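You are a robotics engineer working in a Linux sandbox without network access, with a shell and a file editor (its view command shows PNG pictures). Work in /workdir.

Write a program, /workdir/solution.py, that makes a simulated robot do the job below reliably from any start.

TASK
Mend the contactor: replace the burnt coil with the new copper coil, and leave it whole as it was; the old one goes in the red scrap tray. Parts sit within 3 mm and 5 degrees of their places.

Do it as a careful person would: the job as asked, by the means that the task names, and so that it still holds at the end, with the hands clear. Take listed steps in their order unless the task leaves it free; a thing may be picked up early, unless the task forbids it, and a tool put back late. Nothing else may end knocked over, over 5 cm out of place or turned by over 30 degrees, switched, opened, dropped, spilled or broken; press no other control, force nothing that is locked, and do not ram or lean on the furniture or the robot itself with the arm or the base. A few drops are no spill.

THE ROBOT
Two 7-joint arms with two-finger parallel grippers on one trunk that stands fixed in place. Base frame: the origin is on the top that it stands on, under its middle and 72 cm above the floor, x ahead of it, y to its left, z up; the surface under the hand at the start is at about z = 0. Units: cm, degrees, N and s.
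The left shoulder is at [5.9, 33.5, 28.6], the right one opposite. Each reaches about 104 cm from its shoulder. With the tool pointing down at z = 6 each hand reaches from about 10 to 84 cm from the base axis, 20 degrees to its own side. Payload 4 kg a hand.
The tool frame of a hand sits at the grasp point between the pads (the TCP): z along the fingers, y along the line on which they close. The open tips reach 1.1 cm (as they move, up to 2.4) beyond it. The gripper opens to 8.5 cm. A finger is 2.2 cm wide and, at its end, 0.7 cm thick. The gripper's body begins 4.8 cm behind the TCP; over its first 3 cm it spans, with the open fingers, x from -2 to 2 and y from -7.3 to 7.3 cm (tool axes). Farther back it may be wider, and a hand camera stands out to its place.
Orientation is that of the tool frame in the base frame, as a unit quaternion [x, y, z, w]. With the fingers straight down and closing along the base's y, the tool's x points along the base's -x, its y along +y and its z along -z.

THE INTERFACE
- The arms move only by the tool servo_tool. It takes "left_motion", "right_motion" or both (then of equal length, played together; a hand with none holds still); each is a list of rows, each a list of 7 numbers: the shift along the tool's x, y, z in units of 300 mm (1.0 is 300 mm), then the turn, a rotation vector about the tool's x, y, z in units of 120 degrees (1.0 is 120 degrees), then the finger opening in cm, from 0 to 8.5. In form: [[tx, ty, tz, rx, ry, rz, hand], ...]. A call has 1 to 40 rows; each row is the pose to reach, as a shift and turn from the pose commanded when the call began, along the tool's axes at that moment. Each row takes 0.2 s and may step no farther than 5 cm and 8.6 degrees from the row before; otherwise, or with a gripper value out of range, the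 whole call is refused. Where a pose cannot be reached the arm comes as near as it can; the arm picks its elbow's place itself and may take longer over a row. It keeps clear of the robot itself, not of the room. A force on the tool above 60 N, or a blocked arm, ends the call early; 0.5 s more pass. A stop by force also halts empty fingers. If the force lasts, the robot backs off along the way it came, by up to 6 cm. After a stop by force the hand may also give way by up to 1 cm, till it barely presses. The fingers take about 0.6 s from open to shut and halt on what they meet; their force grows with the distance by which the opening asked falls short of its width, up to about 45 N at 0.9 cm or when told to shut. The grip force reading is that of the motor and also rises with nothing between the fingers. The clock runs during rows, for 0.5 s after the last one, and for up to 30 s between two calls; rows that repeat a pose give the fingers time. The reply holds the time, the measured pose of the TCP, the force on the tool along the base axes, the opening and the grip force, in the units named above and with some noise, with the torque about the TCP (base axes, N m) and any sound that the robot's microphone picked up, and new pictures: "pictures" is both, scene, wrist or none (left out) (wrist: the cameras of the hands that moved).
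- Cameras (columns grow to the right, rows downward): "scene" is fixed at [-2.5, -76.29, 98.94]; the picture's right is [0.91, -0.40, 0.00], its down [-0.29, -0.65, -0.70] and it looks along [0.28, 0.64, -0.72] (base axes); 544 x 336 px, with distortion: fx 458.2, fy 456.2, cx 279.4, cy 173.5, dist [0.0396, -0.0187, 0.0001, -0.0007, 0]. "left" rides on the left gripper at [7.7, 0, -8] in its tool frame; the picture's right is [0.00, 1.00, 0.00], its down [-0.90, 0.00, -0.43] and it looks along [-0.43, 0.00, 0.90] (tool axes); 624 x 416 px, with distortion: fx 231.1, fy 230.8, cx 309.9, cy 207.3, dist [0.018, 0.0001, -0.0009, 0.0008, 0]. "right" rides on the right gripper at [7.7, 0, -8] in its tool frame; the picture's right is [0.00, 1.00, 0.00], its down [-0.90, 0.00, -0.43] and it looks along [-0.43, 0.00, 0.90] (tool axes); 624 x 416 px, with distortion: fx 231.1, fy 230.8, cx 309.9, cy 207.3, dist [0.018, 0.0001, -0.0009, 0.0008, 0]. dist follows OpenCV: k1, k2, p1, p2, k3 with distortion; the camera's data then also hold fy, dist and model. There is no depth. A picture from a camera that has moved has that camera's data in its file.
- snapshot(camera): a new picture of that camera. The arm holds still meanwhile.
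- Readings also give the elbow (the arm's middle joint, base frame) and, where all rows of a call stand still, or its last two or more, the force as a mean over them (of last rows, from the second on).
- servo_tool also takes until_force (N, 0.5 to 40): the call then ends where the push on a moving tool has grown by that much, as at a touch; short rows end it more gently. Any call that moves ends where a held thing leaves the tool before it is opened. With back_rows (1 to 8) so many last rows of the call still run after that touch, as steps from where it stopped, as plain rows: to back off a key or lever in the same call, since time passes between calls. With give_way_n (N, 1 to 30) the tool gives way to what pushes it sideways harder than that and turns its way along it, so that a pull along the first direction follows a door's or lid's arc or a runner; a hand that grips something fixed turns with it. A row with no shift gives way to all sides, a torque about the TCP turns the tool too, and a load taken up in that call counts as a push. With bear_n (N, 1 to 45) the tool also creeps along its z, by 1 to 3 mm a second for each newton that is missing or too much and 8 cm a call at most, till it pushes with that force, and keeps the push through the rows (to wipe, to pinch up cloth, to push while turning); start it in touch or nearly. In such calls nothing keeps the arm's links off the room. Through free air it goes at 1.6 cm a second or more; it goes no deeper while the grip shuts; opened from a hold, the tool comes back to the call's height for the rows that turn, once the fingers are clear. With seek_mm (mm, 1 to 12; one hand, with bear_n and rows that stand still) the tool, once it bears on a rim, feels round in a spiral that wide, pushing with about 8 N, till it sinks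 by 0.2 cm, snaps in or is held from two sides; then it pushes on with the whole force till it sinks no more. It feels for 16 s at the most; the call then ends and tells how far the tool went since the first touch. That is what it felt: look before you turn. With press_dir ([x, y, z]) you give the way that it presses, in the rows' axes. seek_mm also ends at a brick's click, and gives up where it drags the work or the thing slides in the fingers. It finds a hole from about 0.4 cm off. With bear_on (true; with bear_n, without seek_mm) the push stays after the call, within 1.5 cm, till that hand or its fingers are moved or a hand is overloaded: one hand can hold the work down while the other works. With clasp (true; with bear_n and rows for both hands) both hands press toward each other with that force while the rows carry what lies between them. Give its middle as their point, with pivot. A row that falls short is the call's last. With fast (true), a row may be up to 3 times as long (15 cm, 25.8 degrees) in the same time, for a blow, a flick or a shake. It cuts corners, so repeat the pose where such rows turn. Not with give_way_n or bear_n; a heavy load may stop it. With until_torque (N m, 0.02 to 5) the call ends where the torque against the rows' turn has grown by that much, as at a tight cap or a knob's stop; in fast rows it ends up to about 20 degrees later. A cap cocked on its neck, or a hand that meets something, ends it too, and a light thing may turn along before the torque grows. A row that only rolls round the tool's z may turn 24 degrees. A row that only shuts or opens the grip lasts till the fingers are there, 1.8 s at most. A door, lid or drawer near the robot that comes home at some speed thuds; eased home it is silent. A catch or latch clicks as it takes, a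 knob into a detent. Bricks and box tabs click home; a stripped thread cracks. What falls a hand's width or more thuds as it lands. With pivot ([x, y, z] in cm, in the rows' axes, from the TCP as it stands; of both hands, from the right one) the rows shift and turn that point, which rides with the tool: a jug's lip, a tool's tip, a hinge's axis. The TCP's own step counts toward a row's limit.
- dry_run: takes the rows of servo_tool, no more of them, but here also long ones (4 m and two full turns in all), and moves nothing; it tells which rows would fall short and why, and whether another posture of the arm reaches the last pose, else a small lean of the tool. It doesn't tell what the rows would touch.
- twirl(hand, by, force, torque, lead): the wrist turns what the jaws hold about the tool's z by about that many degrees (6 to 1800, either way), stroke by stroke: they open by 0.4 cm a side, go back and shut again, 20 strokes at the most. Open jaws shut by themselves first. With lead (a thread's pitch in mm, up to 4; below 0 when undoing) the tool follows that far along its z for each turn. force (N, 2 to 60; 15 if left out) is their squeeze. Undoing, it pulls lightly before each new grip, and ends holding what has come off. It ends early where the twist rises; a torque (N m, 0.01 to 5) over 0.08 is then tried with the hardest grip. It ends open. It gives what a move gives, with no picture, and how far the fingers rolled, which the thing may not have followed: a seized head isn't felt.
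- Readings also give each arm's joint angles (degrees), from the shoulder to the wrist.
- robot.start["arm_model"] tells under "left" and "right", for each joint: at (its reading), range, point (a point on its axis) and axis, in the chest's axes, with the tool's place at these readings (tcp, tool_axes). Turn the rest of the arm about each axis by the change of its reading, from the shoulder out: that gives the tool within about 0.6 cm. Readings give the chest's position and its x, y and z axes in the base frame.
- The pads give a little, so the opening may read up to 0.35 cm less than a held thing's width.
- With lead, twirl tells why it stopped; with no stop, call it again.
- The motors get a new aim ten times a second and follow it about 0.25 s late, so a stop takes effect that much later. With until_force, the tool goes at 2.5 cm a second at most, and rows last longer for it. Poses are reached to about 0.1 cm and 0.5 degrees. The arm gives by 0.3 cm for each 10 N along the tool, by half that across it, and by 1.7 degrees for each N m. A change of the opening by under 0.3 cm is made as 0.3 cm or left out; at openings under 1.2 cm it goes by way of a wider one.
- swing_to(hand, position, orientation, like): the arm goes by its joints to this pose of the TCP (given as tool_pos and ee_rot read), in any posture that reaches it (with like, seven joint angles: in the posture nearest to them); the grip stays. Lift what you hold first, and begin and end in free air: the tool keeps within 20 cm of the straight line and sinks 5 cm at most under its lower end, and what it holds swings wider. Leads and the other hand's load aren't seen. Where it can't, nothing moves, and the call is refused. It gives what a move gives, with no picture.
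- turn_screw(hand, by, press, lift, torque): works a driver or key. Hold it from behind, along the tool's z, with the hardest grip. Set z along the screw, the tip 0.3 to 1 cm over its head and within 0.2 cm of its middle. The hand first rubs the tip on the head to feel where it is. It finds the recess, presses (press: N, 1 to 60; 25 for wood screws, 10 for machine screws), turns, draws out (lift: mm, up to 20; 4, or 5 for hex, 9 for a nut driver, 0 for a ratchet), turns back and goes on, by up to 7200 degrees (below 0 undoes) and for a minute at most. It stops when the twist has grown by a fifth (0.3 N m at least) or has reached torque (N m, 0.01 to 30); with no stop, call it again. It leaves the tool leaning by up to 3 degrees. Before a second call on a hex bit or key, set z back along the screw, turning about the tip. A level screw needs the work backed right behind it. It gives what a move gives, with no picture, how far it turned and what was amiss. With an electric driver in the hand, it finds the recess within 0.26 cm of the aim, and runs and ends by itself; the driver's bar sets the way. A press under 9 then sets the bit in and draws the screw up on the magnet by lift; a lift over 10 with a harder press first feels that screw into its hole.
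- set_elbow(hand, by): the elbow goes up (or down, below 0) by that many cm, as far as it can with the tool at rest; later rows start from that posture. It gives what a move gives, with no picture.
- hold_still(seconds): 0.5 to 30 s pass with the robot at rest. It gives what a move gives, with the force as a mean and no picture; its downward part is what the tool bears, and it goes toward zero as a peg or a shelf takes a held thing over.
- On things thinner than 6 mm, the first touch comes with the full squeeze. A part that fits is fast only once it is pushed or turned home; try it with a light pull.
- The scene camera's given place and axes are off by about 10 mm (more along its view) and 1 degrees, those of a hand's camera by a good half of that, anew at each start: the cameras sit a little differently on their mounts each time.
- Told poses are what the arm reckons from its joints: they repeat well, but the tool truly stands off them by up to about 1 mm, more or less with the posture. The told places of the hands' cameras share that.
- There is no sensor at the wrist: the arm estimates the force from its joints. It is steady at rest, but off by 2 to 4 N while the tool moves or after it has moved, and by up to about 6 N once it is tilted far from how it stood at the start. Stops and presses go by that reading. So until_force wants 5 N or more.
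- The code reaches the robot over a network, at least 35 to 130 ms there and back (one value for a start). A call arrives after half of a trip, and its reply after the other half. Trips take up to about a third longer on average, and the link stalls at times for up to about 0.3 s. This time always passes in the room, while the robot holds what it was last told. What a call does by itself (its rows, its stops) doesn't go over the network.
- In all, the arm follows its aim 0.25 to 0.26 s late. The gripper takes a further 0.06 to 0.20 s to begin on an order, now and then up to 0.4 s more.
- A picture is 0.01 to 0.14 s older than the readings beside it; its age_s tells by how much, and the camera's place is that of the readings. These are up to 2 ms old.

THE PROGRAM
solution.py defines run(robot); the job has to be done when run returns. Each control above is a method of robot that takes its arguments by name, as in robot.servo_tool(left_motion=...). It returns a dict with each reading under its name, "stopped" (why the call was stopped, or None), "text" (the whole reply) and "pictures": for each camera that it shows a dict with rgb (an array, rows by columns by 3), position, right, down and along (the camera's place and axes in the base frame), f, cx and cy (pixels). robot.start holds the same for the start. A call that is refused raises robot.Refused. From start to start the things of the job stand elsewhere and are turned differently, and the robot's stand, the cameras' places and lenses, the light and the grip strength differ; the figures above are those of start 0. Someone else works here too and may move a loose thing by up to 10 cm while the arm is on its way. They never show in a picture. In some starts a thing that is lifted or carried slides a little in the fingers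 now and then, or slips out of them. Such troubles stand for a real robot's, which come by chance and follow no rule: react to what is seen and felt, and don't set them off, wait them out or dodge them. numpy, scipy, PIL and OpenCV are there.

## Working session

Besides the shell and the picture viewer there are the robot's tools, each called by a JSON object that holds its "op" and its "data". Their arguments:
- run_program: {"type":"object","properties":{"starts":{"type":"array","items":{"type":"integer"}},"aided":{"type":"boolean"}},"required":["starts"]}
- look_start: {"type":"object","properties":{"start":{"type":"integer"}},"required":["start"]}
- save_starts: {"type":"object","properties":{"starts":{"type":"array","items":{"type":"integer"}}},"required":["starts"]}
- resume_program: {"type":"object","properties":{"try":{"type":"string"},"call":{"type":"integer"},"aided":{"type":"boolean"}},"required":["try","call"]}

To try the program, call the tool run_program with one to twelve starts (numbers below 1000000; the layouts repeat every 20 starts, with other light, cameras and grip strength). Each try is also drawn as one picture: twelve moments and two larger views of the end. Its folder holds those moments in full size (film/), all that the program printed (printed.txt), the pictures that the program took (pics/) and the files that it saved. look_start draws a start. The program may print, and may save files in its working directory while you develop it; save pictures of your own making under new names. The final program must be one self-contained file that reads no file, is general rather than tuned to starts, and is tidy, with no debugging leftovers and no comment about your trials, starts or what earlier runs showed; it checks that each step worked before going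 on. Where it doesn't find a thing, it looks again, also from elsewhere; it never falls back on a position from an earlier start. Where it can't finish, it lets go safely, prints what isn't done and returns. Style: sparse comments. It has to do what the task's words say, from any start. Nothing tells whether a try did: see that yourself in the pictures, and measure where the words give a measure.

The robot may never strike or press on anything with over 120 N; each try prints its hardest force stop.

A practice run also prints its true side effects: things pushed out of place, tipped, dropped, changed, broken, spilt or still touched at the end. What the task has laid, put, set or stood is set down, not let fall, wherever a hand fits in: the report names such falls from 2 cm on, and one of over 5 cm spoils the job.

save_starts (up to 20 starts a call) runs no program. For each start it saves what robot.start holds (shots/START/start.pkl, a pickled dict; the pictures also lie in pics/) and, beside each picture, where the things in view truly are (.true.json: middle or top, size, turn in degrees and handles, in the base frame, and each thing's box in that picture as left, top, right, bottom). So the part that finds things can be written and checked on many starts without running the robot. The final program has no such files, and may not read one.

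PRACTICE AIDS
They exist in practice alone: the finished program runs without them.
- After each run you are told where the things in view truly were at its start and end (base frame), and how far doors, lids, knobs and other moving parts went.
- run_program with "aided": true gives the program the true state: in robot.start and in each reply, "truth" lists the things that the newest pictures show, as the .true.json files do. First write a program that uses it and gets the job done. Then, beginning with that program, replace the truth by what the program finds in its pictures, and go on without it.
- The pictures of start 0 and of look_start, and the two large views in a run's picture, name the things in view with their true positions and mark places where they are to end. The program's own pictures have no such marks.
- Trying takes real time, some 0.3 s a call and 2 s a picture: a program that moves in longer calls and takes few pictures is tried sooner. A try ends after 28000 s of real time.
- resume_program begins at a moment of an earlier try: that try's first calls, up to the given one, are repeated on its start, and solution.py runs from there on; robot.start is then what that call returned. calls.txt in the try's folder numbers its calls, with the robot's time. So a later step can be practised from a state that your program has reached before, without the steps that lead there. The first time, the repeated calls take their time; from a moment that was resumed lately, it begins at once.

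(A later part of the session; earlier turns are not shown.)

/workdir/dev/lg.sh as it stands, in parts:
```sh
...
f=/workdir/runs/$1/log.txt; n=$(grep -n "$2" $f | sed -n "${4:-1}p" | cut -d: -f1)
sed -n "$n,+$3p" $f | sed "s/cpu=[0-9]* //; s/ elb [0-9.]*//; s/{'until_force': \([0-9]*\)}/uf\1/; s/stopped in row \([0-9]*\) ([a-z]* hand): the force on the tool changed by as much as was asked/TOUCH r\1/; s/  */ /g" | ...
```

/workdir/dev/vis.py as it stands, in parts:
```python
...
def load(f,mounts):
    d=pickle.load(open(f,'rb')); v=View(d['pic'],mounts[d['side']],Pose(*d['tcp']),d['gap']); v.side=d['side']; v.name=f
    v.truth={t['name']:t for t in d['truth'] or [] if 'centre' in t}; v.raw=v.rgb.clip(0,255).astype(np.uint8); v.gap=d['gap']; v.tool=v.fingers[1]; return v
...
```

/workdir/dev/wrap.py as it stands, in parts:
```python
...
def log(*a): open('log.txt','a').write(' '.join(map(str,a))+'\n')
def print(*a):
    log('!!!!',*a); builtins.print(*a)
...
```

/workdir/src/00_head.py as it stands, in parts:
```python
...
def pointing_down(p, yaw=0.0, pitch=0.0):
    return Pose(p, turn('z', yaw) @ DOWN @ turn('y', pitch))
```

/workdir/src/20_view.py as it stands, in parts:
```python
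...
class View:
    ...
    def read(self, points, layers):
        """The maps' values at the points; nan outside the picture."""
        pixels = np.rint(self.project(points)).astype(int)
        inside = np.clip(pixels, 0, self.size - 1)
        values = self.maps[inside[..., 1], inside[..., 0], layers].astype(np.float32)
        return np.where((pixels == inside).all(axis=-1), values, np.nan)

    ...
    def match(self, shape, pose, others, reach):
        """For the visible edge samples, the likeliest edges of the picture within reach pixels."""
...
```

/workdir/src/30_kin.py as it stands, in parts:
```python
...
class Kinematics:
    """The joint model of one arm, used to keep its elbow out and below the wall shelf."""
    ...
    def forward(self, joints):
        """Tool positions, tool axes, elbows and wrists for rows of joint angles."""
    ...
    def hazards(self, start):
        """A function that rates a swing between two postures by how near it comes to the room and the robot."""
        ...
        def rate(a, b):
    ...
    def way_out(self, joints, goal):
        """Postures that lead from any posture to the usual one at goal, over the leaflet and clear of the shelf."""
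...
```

{"op": "run_program", "data": {"starts": [113,203,234,300,301,302,305,307,308,309,310,311], "aided": true}}

```text
start 113: the program ran to its end; ended at 377 s after 203 calls; force stops 0; side effects: none; picture: runs/024_start113/film.png
truly, at the start (base frame, cm): new copper coil middle [34.4, 24.9, 2.5], turned 136.0 degrees; contactor head middle [25.3, 0.0, 8.0], turned -90.0 degrees; red scrap tray top [27.8, -25.0, 1.3], turned -90.0 degrees; contactor leaflet middle [50.4, 6.4, 13.3], turned -89.0 degrees; red scrap tray middle [27.8, -25.0, 2.0], turned -90.0 degrees; contactor base middle [25.3, 0.0, 3.3], turned -90.0 degrees; repair kit board middle [25.8, 0.0, 0.5], turned -90.0 degrees
truly, at the end (base frame, cm): contactor head middle [25.3, 0.0, 8.0], turned -90.0 degrees; burnt coil middle [27.9, -25.0, 2.9], turned -90.0 degrees; red scrap tray top [27.8, -25.0, 1.3], turned -90.0 degrees; red scrap tray middle [27.8, -25.0, 2.0], turned -90.0 degrees
Setback: the left arm was stopped on its way.
Done: the new coil is in, the contactor is closed and the burnt coil is in the scrap tray.

start 203: the program ran to its end; ended at 411 s after 231 calls; force stops 0; side effects: none; picture: runs/024_start203/film.png
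truly, at the start (base frame, cm): new copper coil middle [27.2, 18.5, 2.5], turned -50.0 degrees; contactor head middle [30.3, 5.0, 8.0], turned -90.0 degrees; red scrap tray top [32.8, -20.0, 1.3], turned -90.0 degrees; contactor leaflet middle [57.3, -2.5, 13.3], turned -90.0 degrees; red scrap tray middle [32.8, -20.0, 2.0], turned -90.0 degrees; contactor base middle [30.3, 5.0, 3.3], turned -90.0 degrees; repair kit board middle [30.8, 5.0, 0.5], turned -90.0 degrees
truly, at the end (base frame, cm): contactor head middle [30.3, 5.0, 8.0], turned -90.0 degrees; burnt coil middle [32.9, -20.0, 2.9], turned -90.0 degrees; red scrap tray top [32.8, -20.0, 1.3], turned -90.0 degrees; red scrap tray middle [32.8, -20.0, 2.0], turned -90.0 degrees
Setback: the head is not where it was.
Done: the new coil is in, the contactor is closed and the burnt coil is in the scrap tray.

start 234: the program ran to its end; ended at 347 s after 193 calls; force stops 0; side effects: none; picture: runs/024_start234/film.png
truly, at the start (base frame, cm): new copper coil middle [29.4, 22.1, 2.5], turned -62.0 degrees; contactor head middle [35.3, 10.0, 8.0], turned -90.0 degrees; red scrap tray top [37.8, -15.0, 1.3], turned -90.0 degrees; red scrap tray middle [37.8, -15.0, 2.0], turned -90.0 degrees; contactor base middle [35.3, 10.0, 3.3], turned -90.0 degrees; contactor leaflet middle [61.2, 10.8, 13.3], turned -87.0 degrees; repair kit board middle [35.8, 10.0, 0.5], turned -90.0 degrees
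truly, at the end (base frame, cm): contactor head middle [35.3, 10.1, 8.0], turned -90.0 degrees; burnt coil middle [37.9, -15.0, 2.9], turned -90.0 degrees; red scrap tray top [37.8, -15.0, 1.3], turned -90.0 degrees
Done: the new coil is in, the contactor is closed and the burnt coil is in the scrap tray.

start 300: the program ran to its end; ended at 478 s after 262 calls; force stops 0; side effects: none; picture: runs/024_start300/film.png
truly, at the start (base frame, cm): new copper coil middle [34.7, 23.2, 2.5], turned 24.0 degrees; contactor head middle [35.3, 0.0, 8.0], turned -90.0 degrees; red scrap tray top [37.8, -25.0, 1.3], turned -90.0 degrees; red scrap tray middle [37.8, -25.0, 2.0], turned -90.0 degrees; contactor leaflet middle [62.1, -0.6, 13.3], turned -87.0 degrees; contactor base middle [35.3, 0.0, 3.3], turned -90.0 degrees; repair kit board middle [35.8, 0.0, 0.5], turned -90.0 degrees
truly, at the end (base frame, cm): contactor head middle [35.3, 0.0, 8.0], turned -90.0 degrees; burnt coil middle [37.8, -25.0, 2.9], turned -90.0 degrees; red scrap tray top [37.8, -25.0, 1.3], turned -90.0 degrees; red scrap tray middle [37.8, -25.0, 2.0], turned -90.0 degrees
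Setback: the burnt coil slipped out of the fingers.
Done: the new coil is in, the contactor is closed and the burnt coil is in the scrap tray.

start 301: the program crashed; ended at 1435 s after 769 calls; force stops 0; side effects: none; picture: runs/024_start301/film.png
truly, at the start (base frame, cm): new copper coil middle [27.4, 18.3, 2.5], turned -145.0 degrees; contactor head middle [35.3, 5.0, 8.0], turned -90.0 degrees; red scrap tray top [37.8, -20.0, 1.3], turned -90.0 degrees; contactor leaflet middle [62.3, 9.9, 13.3], turned -88.0 degrees; red scrap tray middle [37.8, -20.0, 2.0], turned -90.0 degrees; contactor base middle [35.3, 5.0, 3.3], turned -90.0 degrees; repair kit board middle [35.8, 5.0, 0.5], turned -90.0 degrees
truly, at the end (base frame, cm): new copper coil middle [35.3, 5.0, 5.0], turned -90.0 degrees; return spring middle [-3.7, 33.3, 1.4], turned -43.0 degrees; contactor head middle [34.9, -8.0, 4.3], turned -90.0 degrees; burnt coil middle [37.8, -20.0, 2.9], turned -90.0 degrees; red scrap tray top [37.8, -20.0, 1.3], turned -90.0 degrees; red scrap tray middle [37.8, -20.0, 2.0], turned -90.0 degrees; contactor base middle [35.3, 5.0, 3.3], turned -90.0 degrees; repair kit board middle [35.8, 5.0, 0.5], turned -90.0 degrees
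Setback: the spring is not where it was.
Setback: the left hand cannot reach [ 36.1 -31.8  17. ].
too many looks

start 302: the program ran to its end; ended at 463 s after 251 calls; force stops 0; side effects: none; picture: runs/024_start302/film.png
truly, at the start (base frame, cm): new copper coil middle [22.5, 25.9, 2.5], turned 122.0 degrees; contactor head middle [25.3, 0.0, 8.0], turned -90.0 degrees; red scrap tray top [27.8, -25.0, 1.3], turned -90.0 degrees; contactor leaflet middle [51.4, 3.7, 13.3], turned -91.0 degrees; red scrap tray middle [27.8, -25.0, 2.0], turned -90.0 degrees; contactor base middle [25.3, 0.0, 3.3], turned -90.0 degrees; repair kit board middle [25.8, 0.0, 0.5], turned -90.0 degrees
truly, at the end (base frame, cm): return spring middle [25.3, -0.1, 7.2], turned -76.0 degrees; contactor head middle [25.3, 0.0, 8.0], turned -90.0 degrees; burnt coil middle [27.8, -25.0, 2.9], turned 0.0 degrees; red scrap tray top [27.8, -25.0, 1.3], turned -90.0 degrees; red scrap tray middle [27.8, -25.0, 2.0], turned -90.0 degrees
Setback: the burnt coil slipped out of the fingers.
Done: the new coil is in, the contactor is closed and the burnt coil is in the scrap tray.

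start 305: the program ran to its end; ended at 371 s after 216 calls; force stops 0; side effects: none; picture: runs/024_start305/film.png
truly, at the start (base frame, cm): new copper coil middle [35.0, 25.0, 2.5], turned -61.0 degrees; contactor head middle [35.3, 10.0, 8.0], turned -90.0 degrees; red scrap tray top [37.8, -15.0, 1.3], turned -90.0 degrees; contactor leaflet middle [60.6, 4.1, 13.3], turned -90.0 degrees; red scrap tray middle [37.8, -15.0, 2.0], turned -90.0 degrees; contactor base middle [35.3, 10.0, 3.3], turned -90.0 degrees; repair kit board middle [35.8, 10.0, 0.5], turned -90.0 degrees
truly, at the end (base frame, cm): contactor head middle [35.3, 10.1, 8.0], turned -90.0 degrees; burnt coil middle [37.9, -15.0, 2.9], turned -90.0 degrees; red scrap tray top [37.8, -15.0, 1.3], turned -90.0 degrees
Setback: the head slipped out of the fingers.
Done: the new coil is in, the contactor is closed and the burnt coil is in the scrap tray.

start 307: the program ran to its end; ended at 342 s after 188 calls; force stops 0; side effects: none; picture: runs/024_start307/film.png
truly, at the start (base frame, cm): new copper coil middle [30.4, 30.9, 2.5], turned 139.0 degrees; contactor head middle [30.3, 10.0, 8.0], turned -90.0 degrees; red scrap tray top [32.8, -15.0, 1.3], turned -90.0 degrees; contactor leaflet middle [55.9, 0.0, 13.3], turned -90.0 degrees; red scrap tray middle [32.8, -15.0, 2.0], turned -90.0 degrees; contactor base middle [30.3, 10.0, 3.3], turned -90.0 degrees; repair kit board middle [30.8, 10.0, 0.5], turned -90.0 degrees
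truly, at the end (base frame, cm): contactor head middle [30.3, 10.0, 8.0], turned -90.0 degrees; burnt coil middle [32.8, -15.0, 2.9], turned -90.0 degrees; red scrap tray top [32.8, -15.0, 1.3], turned -90.0 degrees
Done: the new coil is in, the contactor is closed and the burnt coil is in the scrap tray.

start 308: the program ran to its end; ended at 466 s after 271 calls; force stops 0; side effects: none; picture: runs/024_start308/film.png
truly, at the start (base frame, cm): new copper coil middle [37.1, 22.9, 2.5], turned -165.0 degrees; contactor head middle [30.3, 0.0, 8.0], turned -90.0 degrees; red scrap tray top [32.8, -25.0, 1.3], turned -90.0 degrees; contactor leaflet middle [55.9, -10.6, 13.3], turned -89.0 degrees; red scrap tray middle [32.8, -25.0, 2.0], turned -90.0 degrees; contactor base middle [30.3, 0.0, 3.3], turned -90.0 degrees; repair kit board middle [30.8, 0.0, 0.5], turned -90.0 degrees
truly, at the end (base frame, cm): contactor head middle [30.3, 0.0, 8.0], turned -90.0 degrees; burnt coil middle [32.7, -25.0, 2.9], turned -90.0 degrees; red scrap tray top [32.8, -25.0, 1.3], turned -90.0 degrees; red scrap tray middle [32.8, -25.0, 2.0], turned -90.0 degrees
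Setback: the new coil slipped out of the fingers.
Done: the new coil is in, the contactor is closed and the burnt coil is in the scrap tray.

start 309: the program ran to its end; ended at 345 s after 191 calls; force stops 0; side effects: none; picture: runs/024_start309/film.png
truly, at the start (base frame, cm): new copper coil middle [30.1, 30.2, 2.5], turned -23.0 degrees; contactor head middle [30.3, 5.0, 8.0], turned -90.0 degrees; red scrap tray top [32.8, -20.0, 1.3], turned -90.0 degrees; contactor leaflet middle [56.8, -1.0, 13.3], turned -94.0 degrees; red scrap tray middle [32.8, -20.0, 2.0], turned -90.0 degrees; contactor base middle [30.3, 5.0, 3.3], turned -90.0 degrees; repair kit board middle [30.8, 5.0, 0.5], turned -90.0 degrees
truly, at the end (base frame, cm): contactor head middle [30.3, 5.0, 8.0], turned -90.0 degrees; burnt coil middle [32.8, -20.0, 2.9], turned -90.0 degrees; red scrap tray top [32.8, -20.0, 1.3], turned -90.0 degrees; red scrap tray middle [32.8, -20.0, 2.0], turned -90.0 degrees
Done: the new coil is in, the contactor is closed and the burnt coil is in the scrap tray.

start 310: the program ran to its end; ended at 356 s after 192 calls; force stops 0; side effects: none; picture: runs/024_start310/film.png
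truly, at the start (base frame, cm): new copper coil middle [43.8, 40.4, 2.5], turned 15.0 degrees; contactor head middle [35.3, 15.0, 8.0], turned -90.0 degrees; red scrap tray top [37.8, -10.0, 1.3], turned -90.0 degrees; red scrap tray middle [37.8, -10.0, 2.0], turned -90.0 degrees; contactor base middle [35.3, 15.0, 3.3], turned -90.0 degrees; repair kit board middle [35.8, 15.0, 0.5], turned -90.0 degrees; contactor leaflet middle [61.3, 18.7, 13.3], turned -91.0 degrees
truly, at the end (base frame, cm): contactor head middle [35.3, 15.0, 8.0], turned -90.0 degrees; burnt coil middle [37.8, -9.9, 2.9], turned -90.0 degrees; red scrap tray top [37.8, -10.0, 1.3], turned -90.0 degrees
Done: the new coil is in, the contactor is closed and the burnt coil is in the scrap tray.

start 311: the program ran to its end; ended at 342 s after 191 calls; force stops 0; side effects: none; picture: runs/024_start311/film.png
truly, at the start (base frame, cm): new copper coil middle [30.6, 35.0, 2.5], turned 131.0 degrees; contactor head middle [35.3, 15.0, 8.0], turned -90.0 degrees; red scrap tray top [37.8, -10.0, 1.3], turned -90.0 degrees; contactor base middle [35.3, 15.0, 3.3], turned -90.0 degrees; red scrap tray middle [37.8, -10.0, 2.0], turned -90.0 degrees; repair kit board middle [35.8, 15.0, 0.5], turned -90.0 degrees; contactor leaflet middle [62.2, 11.6, 13.3], turned -93.0 degrees
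truly, at the end (base frame, cm): contactor head middle [35.3, 15.0, 8.0], turned -90.0 degrees; burnt coil middle [37.9, -10.0, 2.9], turned -90.0 degrees; red scrap tray top [37.8, -10.0, 1.3], turned -90.0 degrees
Done: the new coil is in, the contactor is closed and the burnt coil is in the scrap tray.
```

```bash
cd /workdir; grep -n -B7 -A3 'stopped on its way' runs/024_start113/log.txt | sed 's/  */ /g' | cut -c1-260; echo; n=$(grep -n 'not where' runs/024_start301/log.txt | head -1 | cut -d: -f1); sed -n "$((n-16)),$((n+60))p" runs/024_start301/log.txt | grep -vE 'identify.* e0.[0-3]' | sed 's/  */ /g; s/cpu=[0-9]* //; s/ err .*//' | cut -c1-150; grep 'TRUTH return' runs/024_start301/log.txt | tr '\n' ';' | sed 's/ *TRUTH return spring//g'
```

```text
3- TRUTH red scrap tray [27.8, -25.0, 2.0] -90.0 0
4- TRUTH contactor base [25.3, 0.0, 3.3] -90.0 0
5-t=4 cpu=1 r swing p [ 28. -38. 22.03] ypr [-0.1 -0.1 0.1] err [0. 0. 0.03] F [-0.5, 1.7, 2.7] gap 8.52 elb 55.29 
6-t=13 cpu=1 r swing p [ 28.01 -38. 21.98] ypr [ 0. 0. -0.2] err [ 0.01 0. -0.02] F [-1.1, 2.0, -0.1] gap 8.52 elb 67.4 
7-t=16 cpu=1 r swing p [ 28. -37.99 22.02] ypr [-0.1 0.1 0.1] err [0. 0.01 0.02] F [-1.4, 3.1, 1.9] gap 8.52 elb 50.11 
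8-t=18 cpu=2 l swing p [46.53 22.11 24.84] ypr [-0.1 -0.2 -0.1] err [-0.06 0.01 0.02] F [1.1, 0.8, 1.5] gap 8.52 elb 65.59 
9-t=21 cpu=2 l swing p [43.46 23.27 23.34] ypr [ -5.4 3.2 -12.9] err [ 15.46 -14.73 1.34] F [0.0, 0.3, 0.5] gap 8.52 elb 68.0 ['the left forearm leant on something, up to 23 N', 'stopped (left hand): the arm was blocked; the commanded pose is now the measured 
10:!!!! Setback: the left arm was stopped on its way.
11-t=22 cpu=3 r swing p [ 27.99 -37.98 22.03] ypr [-0.1 0.1 0.1] err [-0.01 0.02 0.03] F [-1.2, 3.0, 1.7] gap 8.52 elb 50.11 
12-t=26 cpu=3 l swing p [35.72 30.69 22.65] ypr [ -5.2 2.9 -13.1] err [-0.03 0.05 -0.03] F [1.2, -1.4, -0.4] gap 8.52 elb 70.2 ['the left forearm leant on something, up to 8 N']
13-t=30 cpu=3 l swing p [27.99 38.02 21.96] ypr [ -5.5 2.9 -13. ] err [-0.01 0.02 -0.04] F [0.9, -0.1, 1.0] gap 8.52 elb 70.2 

 confirm contactor base True e0.91 c0.82 L862 [35.23 5. 0.9 ] ypr [-0.1 -0.4 0.1] d [-0.07 0. -2.4 ]
t=230 l servo p [35.28 5.01 9.91] ypr [-0.2 -0.2 0.1]
 TRUTH new copper coil [35.3, 5.0, 7.6] -90.0 0
t=233 l servo {'until_force': 6} p [35.28 5.03 7.35] ypr [-0.2 -0.2 0.1]
 TRUTH new copper coil [35.3, 5.0, 5.0] -90.0 0
t=235 l servo p [35.28 5.03 7.35] ypr [-0.2 -0.2 0.1]
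t=238 l servo {'until_force': 15} p [35.24 5.03 13.87] ypr [-0.2 -0.2 0.2]
 LOOK 30 left
 confirm new coil True e0.75 c0.84 L523 [35.23 5. 5. ] ypr [179.7 0.4 -0.1] d [-0.07 -0. -0. ]
 inspect new coil e0.75 c0.82 L529 [35.16 5. 5.12] [179.8 0.2 -0.1]
== TAKE spring seat
 hold spring left 2.72 True 4.5200000000000005 [ 0. 0. -0.]
t=241 l swing p [38.79 17.05 10.53] ypr [-0.2 -0.2 0. ]
t=242 l servo p [38.78 17.03 10.52] ypr [-0.2 -0.2 0.1]
 LOOK 31 left
 confirm spring False e0.02 c0.00 L204 [38.79 17.01 1.9 ] ypr [ 0. 0. -0.] d [ 42.49 -16.29 0.5 ]
!!!! Setback: the spring is not where it was.
t=244 l hold_ p [38.78 17.02 10.52] ypr [-0.2 -0.2 0.1]
t=246 l servo {'until_force': 15} p [38.81 17. 12.53] ypr [-0.2 -0.2 0.1]
== REVIEW
t=247 l servo p [38.85 17.03 16.99] ypr [-0.2 -0.2 0.1]
t=249 l swing p [35.2 4.94 16.97] ypr [-0.2 -0.2 0.2]
t=250 l servo p [35.15 5. 11.86] ypr [-0.2 -0.2 0.1]
 LOOK 32 left
 confirm contactor base True e0.87 c0.77 L993 [35.24 5.01 0.9 ] ypr [-0.1 -0.4 0.1] d [-0.06 0.01 -2.4 ]
== FIND spring
t=252 l servo p [35.18 5.01 16.99] ypr [-0.2 -0.2 0.1]
t=254 l swing p [38.79 17.03 18.98] ypr [-0.2 -0.1 0. ]
 LOOK 33 left
t=258 l swing p [38.82 17.02 18.98] ypr [60.2 -0.2 0. ]
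 LOOK 34 left
t=262 l swing p [31.34 6.62 17.01] ypr [ 0.2 -0. 0.2]
t=263 l servo p [31.25 6.62 14.57] ypr [ 0.2 -0. 0.1]
 LOOK 35 left
t=265 l servo p [31.35 6.65 17.04] ypr [ 0.2 -0. 0.1]
t=268 l swing p [31.32 6.63 16.98] ypr [60. 0.1 -0.1]
t=270 l servo p [31.32 6.67 14.51] ypr [59.9 0.1 -0.1]
 LOOK 36 left
t=271 l servo p [31.33 6.67 17.05] ypr [59.9 0.1 -0.1]
t=277 l swing p [31.35 6.64 16.99] ypr [-55. 0. -0.2]
t=278 l servo p [31.28 6.69 14.54] ypr [-55. 0. -0.2]
 LOOK 37 left
t=280 l servo p [31.35 6.61 17.03] ypr [-55. 0. -0.2]
t=284 l swing p [29.75 3.41 17.01] ypr [-0.1 0.1 0.2]
t=285 l servo p [29.79 3.42 15.5 ] ypr [-0.1 0.2 0.2]
 LOOK 38 left
t=286 l servo p [29.74 3.41 17.02] ypr [-0.1 0.1 0.1]
t=290 l swing p [29.71 3.46 16.94] ypr [59.9 0. 0.2]
t=291 l servo p [29.76 3.45 15.54] ypr [59.9 -0.1 0.2]
 LOOK 39 left
 identify spring [29.75 3.43 4.54] e0.54 c0.48 L396 [29.83 4.59 2.26] [53.5 78.2 52.7]
t=296 l servo p [29.75 3.47 17. ] ypr [59.9 -0.1 0.2]
t=300 l swing p [38.59 3.37 17.05] ypr [ 0. 0. -0.1]
t=301 l servo p [38.56 3.41 14.56] ypr [ 0. 0. -0.1]
 LOOK 40 left
t=302 l servo p [38.52 3.41 17.02] ypr [ 0. -0.1 -0.1]
t=306 l swing p [38.55 3.42 17.01] ypr [60.1 0. 0.2]
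t=307 l servo p [38.57 3.39 14.51] ypr [60. -0. 0.3]
 LOOK 41 left
t=309 l servo p [38.53 3.42 16.99] ypr [60. -0.1 0.1]
t=315 l swing p [38.53 3.42 16.99] ypr [-54.8 0.2 -0.2]
t=316 l servo p [38.5 3.47 14.51] ypr [-54.8 0.2 -0.2]
 LOOK 42 left
t=318 l servo p [38.58 3.43 17. ] ypr [-54.8 0.2 -0.2]
t=322 l swing p [36.95 5.82 16.96] ypr [-0.1 -0.2 0. ]
t=323 l servo p [36.93 5.87 14.5 ] ypr [-0.1 -0.2 0. ]
 LOOK 43 left
t=324 l servo p [36.93 5.84 17.02] ypr [-0.1 -0.2 0. ]
 [35.3, 5.0, 7.2] -90.0 0; [35.3, 5.0, 7.9] -90.0 1; [35.3, 5.0, 11.0] -90.0 0; [38.9, 17.0, 11.0] -90.0 0; [38.8, 17.0, 2.7] -90.0 0; [38.9, 17.0, 1.9] -90.0 0; [26.0, 13.7, 2.6] -54.0 162; [-1.2, 31.0, 1.4] 137.0 90; [-3.7, 33.3, 1.4] -43.0 90;
```

```bash
cd /workdir; n=$(grep -n 'TRUTH return spring .26.0' runs/024_start301/log.txt | head -1 | cut -d: -f1); sed -n "$((n-30)),$((n+12))p" runs/024_start301/log.txt | sed 's/  */ /g; s/cpu=[0-9]* //; s/ err \[[^]]*\]//' | cut -c1-170
```

```text
== PUT spring aside
t=158 l servo p [35.2 5.02 13.14] ypr [-0.1 -0.3 0.5] F [1.7, 0.0, 0.5] gap 2.76 elb 50.01 
 TRUTH return spring [35.3, 5.0, 11.0] -90.0 0
 LOOK 17 left
 load spring e0.72 c0.40 L299 slid e0.72 c0.40 L299 ok True askew False in hand [ 0.01 -0.01 2.18] [ 0. -0. -0.] [35.2 5.03 10.96] ypr [-0. -0.3 0.5] d [-0.1 0.03 -0.04]
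t=160 l swing p [38.79 17.06 13.12] ypr [-0.2 0. 0.1] F [1.2, -0.1, 0.3] gap 2.76 elb 50.4 
 TRUTH return spring [38.9, 17.0, 11.0] -90.0 0
 LOOK 18 left
 load spring e0.69 c0.55 L300 slid e0.72 c0.55 L300 ok True askew False in hand [ 0.01 -0.03 2.13] [ 0. -0. -0.] [38.78 17.04 10.99] ypr [-0.1 -0. 0.1] d [-0.12 0.04 -0.0
t=164 l servo {'until_force': 8} p [38.72 17.04 4.84] ypr [-0.2 0. 0.2] F [1.7, 0.2, 0.7] gap 2.76 elb 45.8 
 TRUTH return spring [38.8, 17.0, 2.7] -90.0 0
t=166 l servo {'until_force': 6} p [38.81 17.04 4.03] ypr [-0.2 0. 0.2] F [1.3, 0.9, 1.8] gap 2.76 elb 45.29 ["stopped in row 6 (left hand): the force on the tool changed
 TRUTH return spring [38.9, 17.0, 1.9] -90.0 0
t=168 l servo p [38.81 17.04 4.03] ypr [-0.2 0. 0.2] F [1.4, 0.8, 1.3] gap 4.48 elb 45.29 
t=171 l servo {'until_force': 15} p [38.75 17.06 10.56] ypr [-0.2 0. 0.2] F [1.6, 1.1, 0.8] gap 4.48 elb 49.41 
 LOOK 19 left
 confirm spring True e0.76 c0.88 L206 [38.79 17.01 1.9 ] ypr [ 0. 0. -0.] d [-0.11 0.01 0. ]
 inspect spring e0.77 c0.87 L207 [38.77 17. 1.94] [-0. 0.9 -0.6]
== TAKE burnt coil scrap
 hold burnt coil left 4.4 True 6.2 [-0.1 -0.4 0.1]
t=174 l swing p [35.08 4.92 13.81] ypr [-0.1 -0.3 0.1] F [0.5, 1.4, 0.6] gap 4.48 elb 51.3 
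t=175 l servo p [35.09 4.93 13.82] ypr [-0.1 -0.3 0.1] F [0.4, 1.3, 0.7] gap 6.19 elb 51.3 
 LOOK 20 left
 confirm burnt coil True e0.58 c0.87 L522 [35.21 5. 4.98] ypr [-0.2 -0.4 0.1] d [-0.09 0. -0.02]
t=176 l servo p [35.09 4.93 13.81] ypr [-0.1 -0.3 0.1] F [0.5, 1.3, 0.6] gap 6.19 elb 51.3 
t=179 l servo {'until_force': 10} p [35.14 5.02 7.31] ypr [-0.1 -0.3 0.1] F [1.4, 0.1, 1.2] gap 6.19 elb 47.9 
 LOOK 21 left
 confirm burnt coil True e0.60 c0.75 L746 [35.17 4.99 4.98] ypr [ 0.4 -0.4 0.1] d [-0.13 -0.01 -0.02]
t=181 l servo p [35.15 5.02 7.33] ypr [ 0.5 -0.5 0.1] F [1.1, 0.1, 1.6] gap 6.19 elb 47.9 
t=182 l servo p [35.15 5.02 7.34] ypr [ 0.5 -0.5 -0. ] F [0.9, 0.0, 1.8] gap 4.41 elb 48.0 
 TRUTH return spring [26.0, 13.7, 2.6] -54.0 162
t=185 l servo {'until_force': 10} p [35.14 5.02 9.85] ypr [ 0.5 -0.5 0.1] F [0.8, 0.4, -0.8] gap 4.41 elb 49.5 
 TRUTH return spring [-1.2, 31.0, 1.4] 137.0 90
 TRUTH burnt coil [35.3, 5.0, 7.5] -90.0 0
== PUT burnt coil scrap
t=187 l servo p [35.09 5.01 15.29] ypr [ 0.5 -0.5 0.1] F [0.8, 1.2, -1.5] gap 4.41 elb 52.08 
 TRUTH return spring [-3.7, 33.3, 1.4] -43.0 90
 TRUTH burnt coil [35.2, 5.0, 13.0] -90.0 0
 TRUTH burnt coil [35.2, 5.0, 12.9] -90.0 0
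 LOOK 22 left
 load burnt coil e0.61 c0.94 L910 slid e0.63 c0.93 L908 ok True askew False in hand [ 0. -0.03 2.36] [-0.01 0. 0. ] [35.1 4.98 12.93] ypr [ 0.5 -0.5 0.1] d [-0.1 -0.02 0.
t=190 l swing p [ 37.35 -15.57 15.26] ypr [ 0.1 -0.1 -0.1] F [0.2, 1.9, 0.3] gap 4.41 elb 50.91 
 TRUTH burnt coil [37.5, -15.6, 12.9] -90.0 0
```

View /workdir/runs/024_start301/film.png

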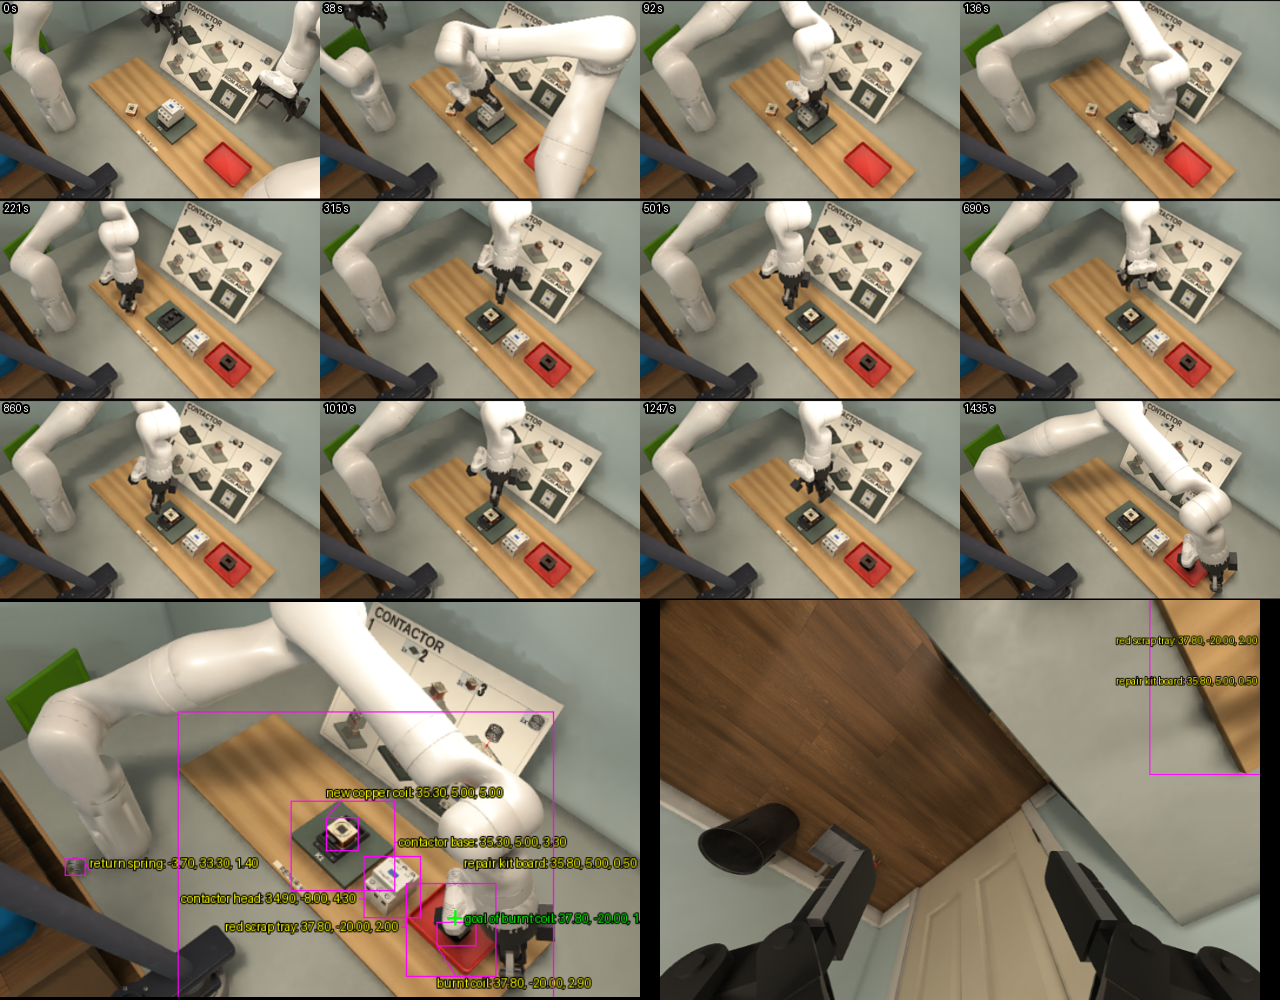

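```bash
cd /workdir; cat > dev/moves.py <<'E'
import re,sys,glob,numpy as np
for f in sorted(glob.glob('runs/%s*/log.txt'%sys.argv[1])):
    last={}; tcp={}; t=0; gap={}; cur=None
    for l in open(f):
        m=re.match(r't=(\d+) cpu=\d+ (\w) (\w+).*? p \[([^\]]*)\].*gap ([\d.]+)',l)
        if m: t=int(m[1]); tcp[m[2]]=np.array(m[4].split(),float); cur=m[2]; continue
        m=re.match(r' *TRUTH (.*) \[(.*)\] (\S+) (\S+)',l)
        if m:
            p=np.array(m[2].split(','),float); k=m[1]
            if k in last and np.linalg.norm(p-last[k])>1 and last[k][2]<5.2 and p[2]<5.2 and cur and np.linalg.norm(tcp[cur]-p)>4.5:
                print(f[5:-8],t,k,last[k],'->',p,'d %.1f'%np.linalg.norm(p-last[k]),m[3],m[4],'tcp',tcp[cur].round(0),'dist %.0f'%np.linalg.norm(tcp[cur]-last[k]))
            last[k]=p
E
python dev/moves.py 01; python dev/moves.py 024
```

```text
016_start1 220 contactor head [34.8 -7.9  4.3] -> [41.4 -9.3  4.3] d 6.7 -90.0 0 tcp [ 36. -14.  12.] dist 10
016_start1 222 contactor head [41.4 -9.3  4.3] -> [43.1 -9.7  4.3] d 1.7 -90.0 0 tcp [32.  0. 12.] dist 15
016_start60 487 new copper coil [35.4  0.   5. ] -> [34.9 -3.   5.1] d 3.0 92.0 3 tcp [35.  1. 15.] dist 10
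016_start60 487 contactor base [35.3  0.   3.3] -> [34.9 -2.9  3.3] d 2.9 -89.0 0 tcp [35.  1. 15.] dist 11
018_start103 208 contactor head [29.7 -8.4  4.3] -> [36.2 -6.6  4.3] d 6.7 -88.0 0 tcp [31. -9. 12.] dist 8
018_start104 416 return spring [29.  17.   1.9] -> [34.2 16.   1.9] d 5.3 -91.0 0 tcp [29. 17.  4.] dist 2
018_start108 289 contactor head [24.8 13.5  4.3] -> [26.2 20.9  4.3] d 7.5 -89.0 0 tcp [25. 13. 12.] dist 8
018_start108 290 contactor head [26.2 20.9  4.3] -> [26.5 22.4  4.3] d 1.5 -88.0 0 tcp [25. 13. 12.] dist 11
018_start110 230 new copper coil [43.8 40.4  2.5] -> [43.1 45.5  2.5] d 5.1 15.0 0 tcp [44. 41. 11.] dist 9
018_start112 396 return spring [32.6 26.5  1.9] -> [33.2 33.7  1.9] d 7.2 -127.0 0 tcp [33. 26. 11.] dist 9
018_start113 255 new copper coil [34.5 24.7  5. ] -> [34.5 24.8  2.5] d 2.5 135.0 0 tcp [34. 25. 15.] dist 10
024_start203 230 contactor head [31.  -8.4  4.3] -> [25.3 -6.1  4.3] d 6.1 -89.0 0 tcp [ 32. -12.  12.] dist 8
024_start301 182 return spring [38.9 17.   1.9] -> [26.  13.7  2.6] d 13.3 -54.0 162 tcp [35.  5.  7.] dist 14
024_start301 185 return spring [26.  13.7  2.6] -> [-1.2 31.   1.4] d 32.3 137.0 90 tcp [35.  5. 10.] dist 15
024_start301 187 return spring [-1.2 31.   1.4] -> [-3.7 33.3  1.4] d 3.4 -43.0 90 tcp [35.  5. 15.] dist 47
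024_start308 208 contactor head [ 29.8 -13.    4.3] -> [ 35.1 -12.6   4.3] d 5.3 -90.0 0 tcp [ 33. -19.  12.] dist 10
024_start308 227 new copper coil [37.  22.8  5.1] -> [37.2 22.9  2.5] d 2.6 -164.0 0 tcp [37. 23. 13.] dist 8
```

```bash
cd /workdir; cat dev/u1.py | head -40; cat > /tmp/a.py <<'E'
exec(open('dev/h.py').read())
s=pickle.load(open('shots/113/start.pkl','rb')); K=Kinematics(s,'left'); q=np.array(s['left_joint angles']); print(q,s['left_elbow'],s['left_tool_pos'])
w=[q]+K.way_out(q,pointing_down([28,38,22])); rate=K.hazards(q)
for a,b in zip(w,w[1:]):
    print('swing',b,rate(a,b))
    for f in np.linspace(0,1,6):
        p,R,e,wr=K.forward(a+f*(b-a)); print('    ',p[0],'elb',e[0],'wrist',wr[0])
for f in glob.glob('shots/113/pics/*scene*.true.json'):
    d=json.load(open(f)); d=d if isinstance(d,list) else d.get('things',d)
    for t in d: print(t['name'],t.get('centre'),t.get('size'))
E
python /tmp/a.py
```

```text
import sys,pickle,os,time,json,glob
exec(''.join(open('/workdir/src/'+f).read() for f in sorted(os.listdir('/workdir/src'))).replace("            return sum(np.max(fault","            self.faults=[np.max(f,initial=0) for f in faults]\n            return sum(np.max(fault").replace("        total, way = best[-1]\n","        total, way = best[-1]; self.total=total\n"))
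np.set_printoptions(suppress=True,precision=0,linewidth=200)
class Rb: pass
NM='elbow wrist leaf wall sink low inward outw elbin elblow close stray'.split()
for n in sys.argv[1:]:
    rb=Rb(); rb.start=pickle.load(open(f'shots/{n}/start.pkl','rb'))
    for side in ('right','left'):
        a=Arm(rb,side); q=np.array(a.reading('joint angles')); t=time.time(); W=a.model.way_out(q,a.doorstep); t=time.time()-t; rate=a.model.hazards(q)
        T=[];F=[];L=[]
        for p,r in zip([q]+W,W):
            s=np.linspace(0,1,40)[:,None]; tcp,R,e,w=a.model.forward(p+s*(r-p)); T.append(tcp); L.append(lean_of(-R[:,:,2]).max()); rate(p,r); F.append(a.model.faults)
        T=np.vstack(T); F=np.max(F,0); c=(T[:,0]>52)&(T[:,0]<T[0,0]-1)
        if a.model.total>3 or T[0,0]>53 or T[:,0].max()>max(T[0,0]+1,45): print(n,side,a.pose.p,len(W),'cost0 %.1f'%a.model.total,'maxx %.1f'%T[:,0].max(),'crossz %.1f'%(T[c,2].min() if c.any() else 0),'minz %.0f lean %.0f'%(T[:,2].min(),max(L)),{k:round(float(v),1) for k,v in zip(NM,F) if v>.7},'%.0fs'%t)
[  51.8   32.2   55.7   85.1  -26.8   76.9 -174.1] [20.8, 15.5, 63.9] [51.27, 18.05, 25.56]
swing [  58.22   27.43   64.31   96.95  -25.78   72.21 -168.24] 0.03556041898983527
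     [51.24 18.12 25.53] elb [20.8  15.55 63.9 ] wrist [51.25 18.11 56.48]
     [50.38 18.95 25.45] elb [20.07 15.7  64.27] wrist [50.34 18.88 56.4 ]
     [49.48 19.77 25.34] elb [19.34 15.88 64.63] wrist [49.43 19.66 56.29]
     [48.55 20.57 25.2 ] elb [18.64 16.08 64.98] wrist [48.5  20.46 56.15]
     [47.59 21.34 25.03] elb [17.94 16.32 65.32] wrist [47.55 21.27 55.98]
     [46.59 22.1  24.82] elb [17.26 16.58 65.65] wrist [46.6  22.08 55.77]
swing [ -89.11  -10.5   -64.36  127.35  -11.11   57.72 -148.84] 0.4419867090289654
     [46.59 22.1  24.82] elb [17.26 16.58 65.65] wrist [46.6  22.08 55.77]
     [43.57 27.65 22.7 ] elb [19.19 26.56 68.02] wrist [46.1  33.   53.08]
     [40.09 31.19 23.77] elb [15.08 33.69 69.66] wrist [41.26 39.99 53.42]
     [36.38 33.79 25.24] elb [ 8.57 35.15 70.52] wrist [34.91 42.39 54.94]
     [32.44 35.89 24.89] elb [ 4.15 31.18 70.58] wrist [29.87 40.9  55.32]
     [28. 38. 22.] elb [ 4.98 24.8  69.84] wrist [28.   37.98 52.95]
swing [ -90.62   32.95 -108.88  127.3    33.67   68.45  144.7 ] 0.8806223682811533
     [28. 38. 22.] elb [ 4.98 24.8  69.84] wrist [28.   37.98 52.95]
     [25.77 36.92 21.02] elb [ 5.   31.09 70.61] wrist [29.19 38.02 51.76]
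     [24.49 36.66 20.69] elb [ 4.94 37.44 70.43] wrist [29.8  37.78 51.16]
     [24.42 36.96 20.74] elb [ 4.82 43.7  69.28] wrist [29.8  37.52 51.21]
     [25.63 37.5  21.11] elb [ 4.63 49.74 67.19] wrist [29.21 37.51 51.86]
     [28. 38. 22.] elb [ 4.38 55.39 64.21] wrist [28.02 37.98 52.95]
swing [ -68.83   60.63 -124.2   127.51   46.37   95.17  110.05] 0.10395221053950365
     [28. 38. 22.] elb [ 4.38 55.39 64.21] wrist [28.02 37.98 52.95]
     [27.3  37.57 22.18] elb [ 6.27 58.79 61.88] wrist [27.88 37.68 53.13]
     [26.95 37.46 22.3 ] elb [ 8.64 61.77 59.23] wrist [27.78 37.55 53.24]
     [26.95 37.56 22.33] elb [11.39 64.26 56.29] wrist [27.75 37.57 53.27]
     [27.32 37.77 22.23] elb [14.46 66.2  53.1 ] wrist [27.82 37.73 53.18]
     [28. 38. 22.] elb [17.73 67.53 49.67] wrist [28.02 38.   52.95]
new copper coil [34.4, 24.9, 2.5] [4.4, 3.8, 3.2]
contactor head [25.3, 0.0, 8.0] [5.6, 7.6, 6.8]
red scrap tray None [11.6, 8.6]
contactor leaflet [50.4, 6.4, 13.3] [42.0, 19.3, 26.5]
red scrap tray [27.8, -25.0, 2.0] [13.0, 10.0, 2.2]
contactor base [25.3, 0.0, 3.3] [15.0, 12.4, 4.7]
repair kit board [25.8, 0.0, 0.5] [74.0, 26.0, 0.9]
```

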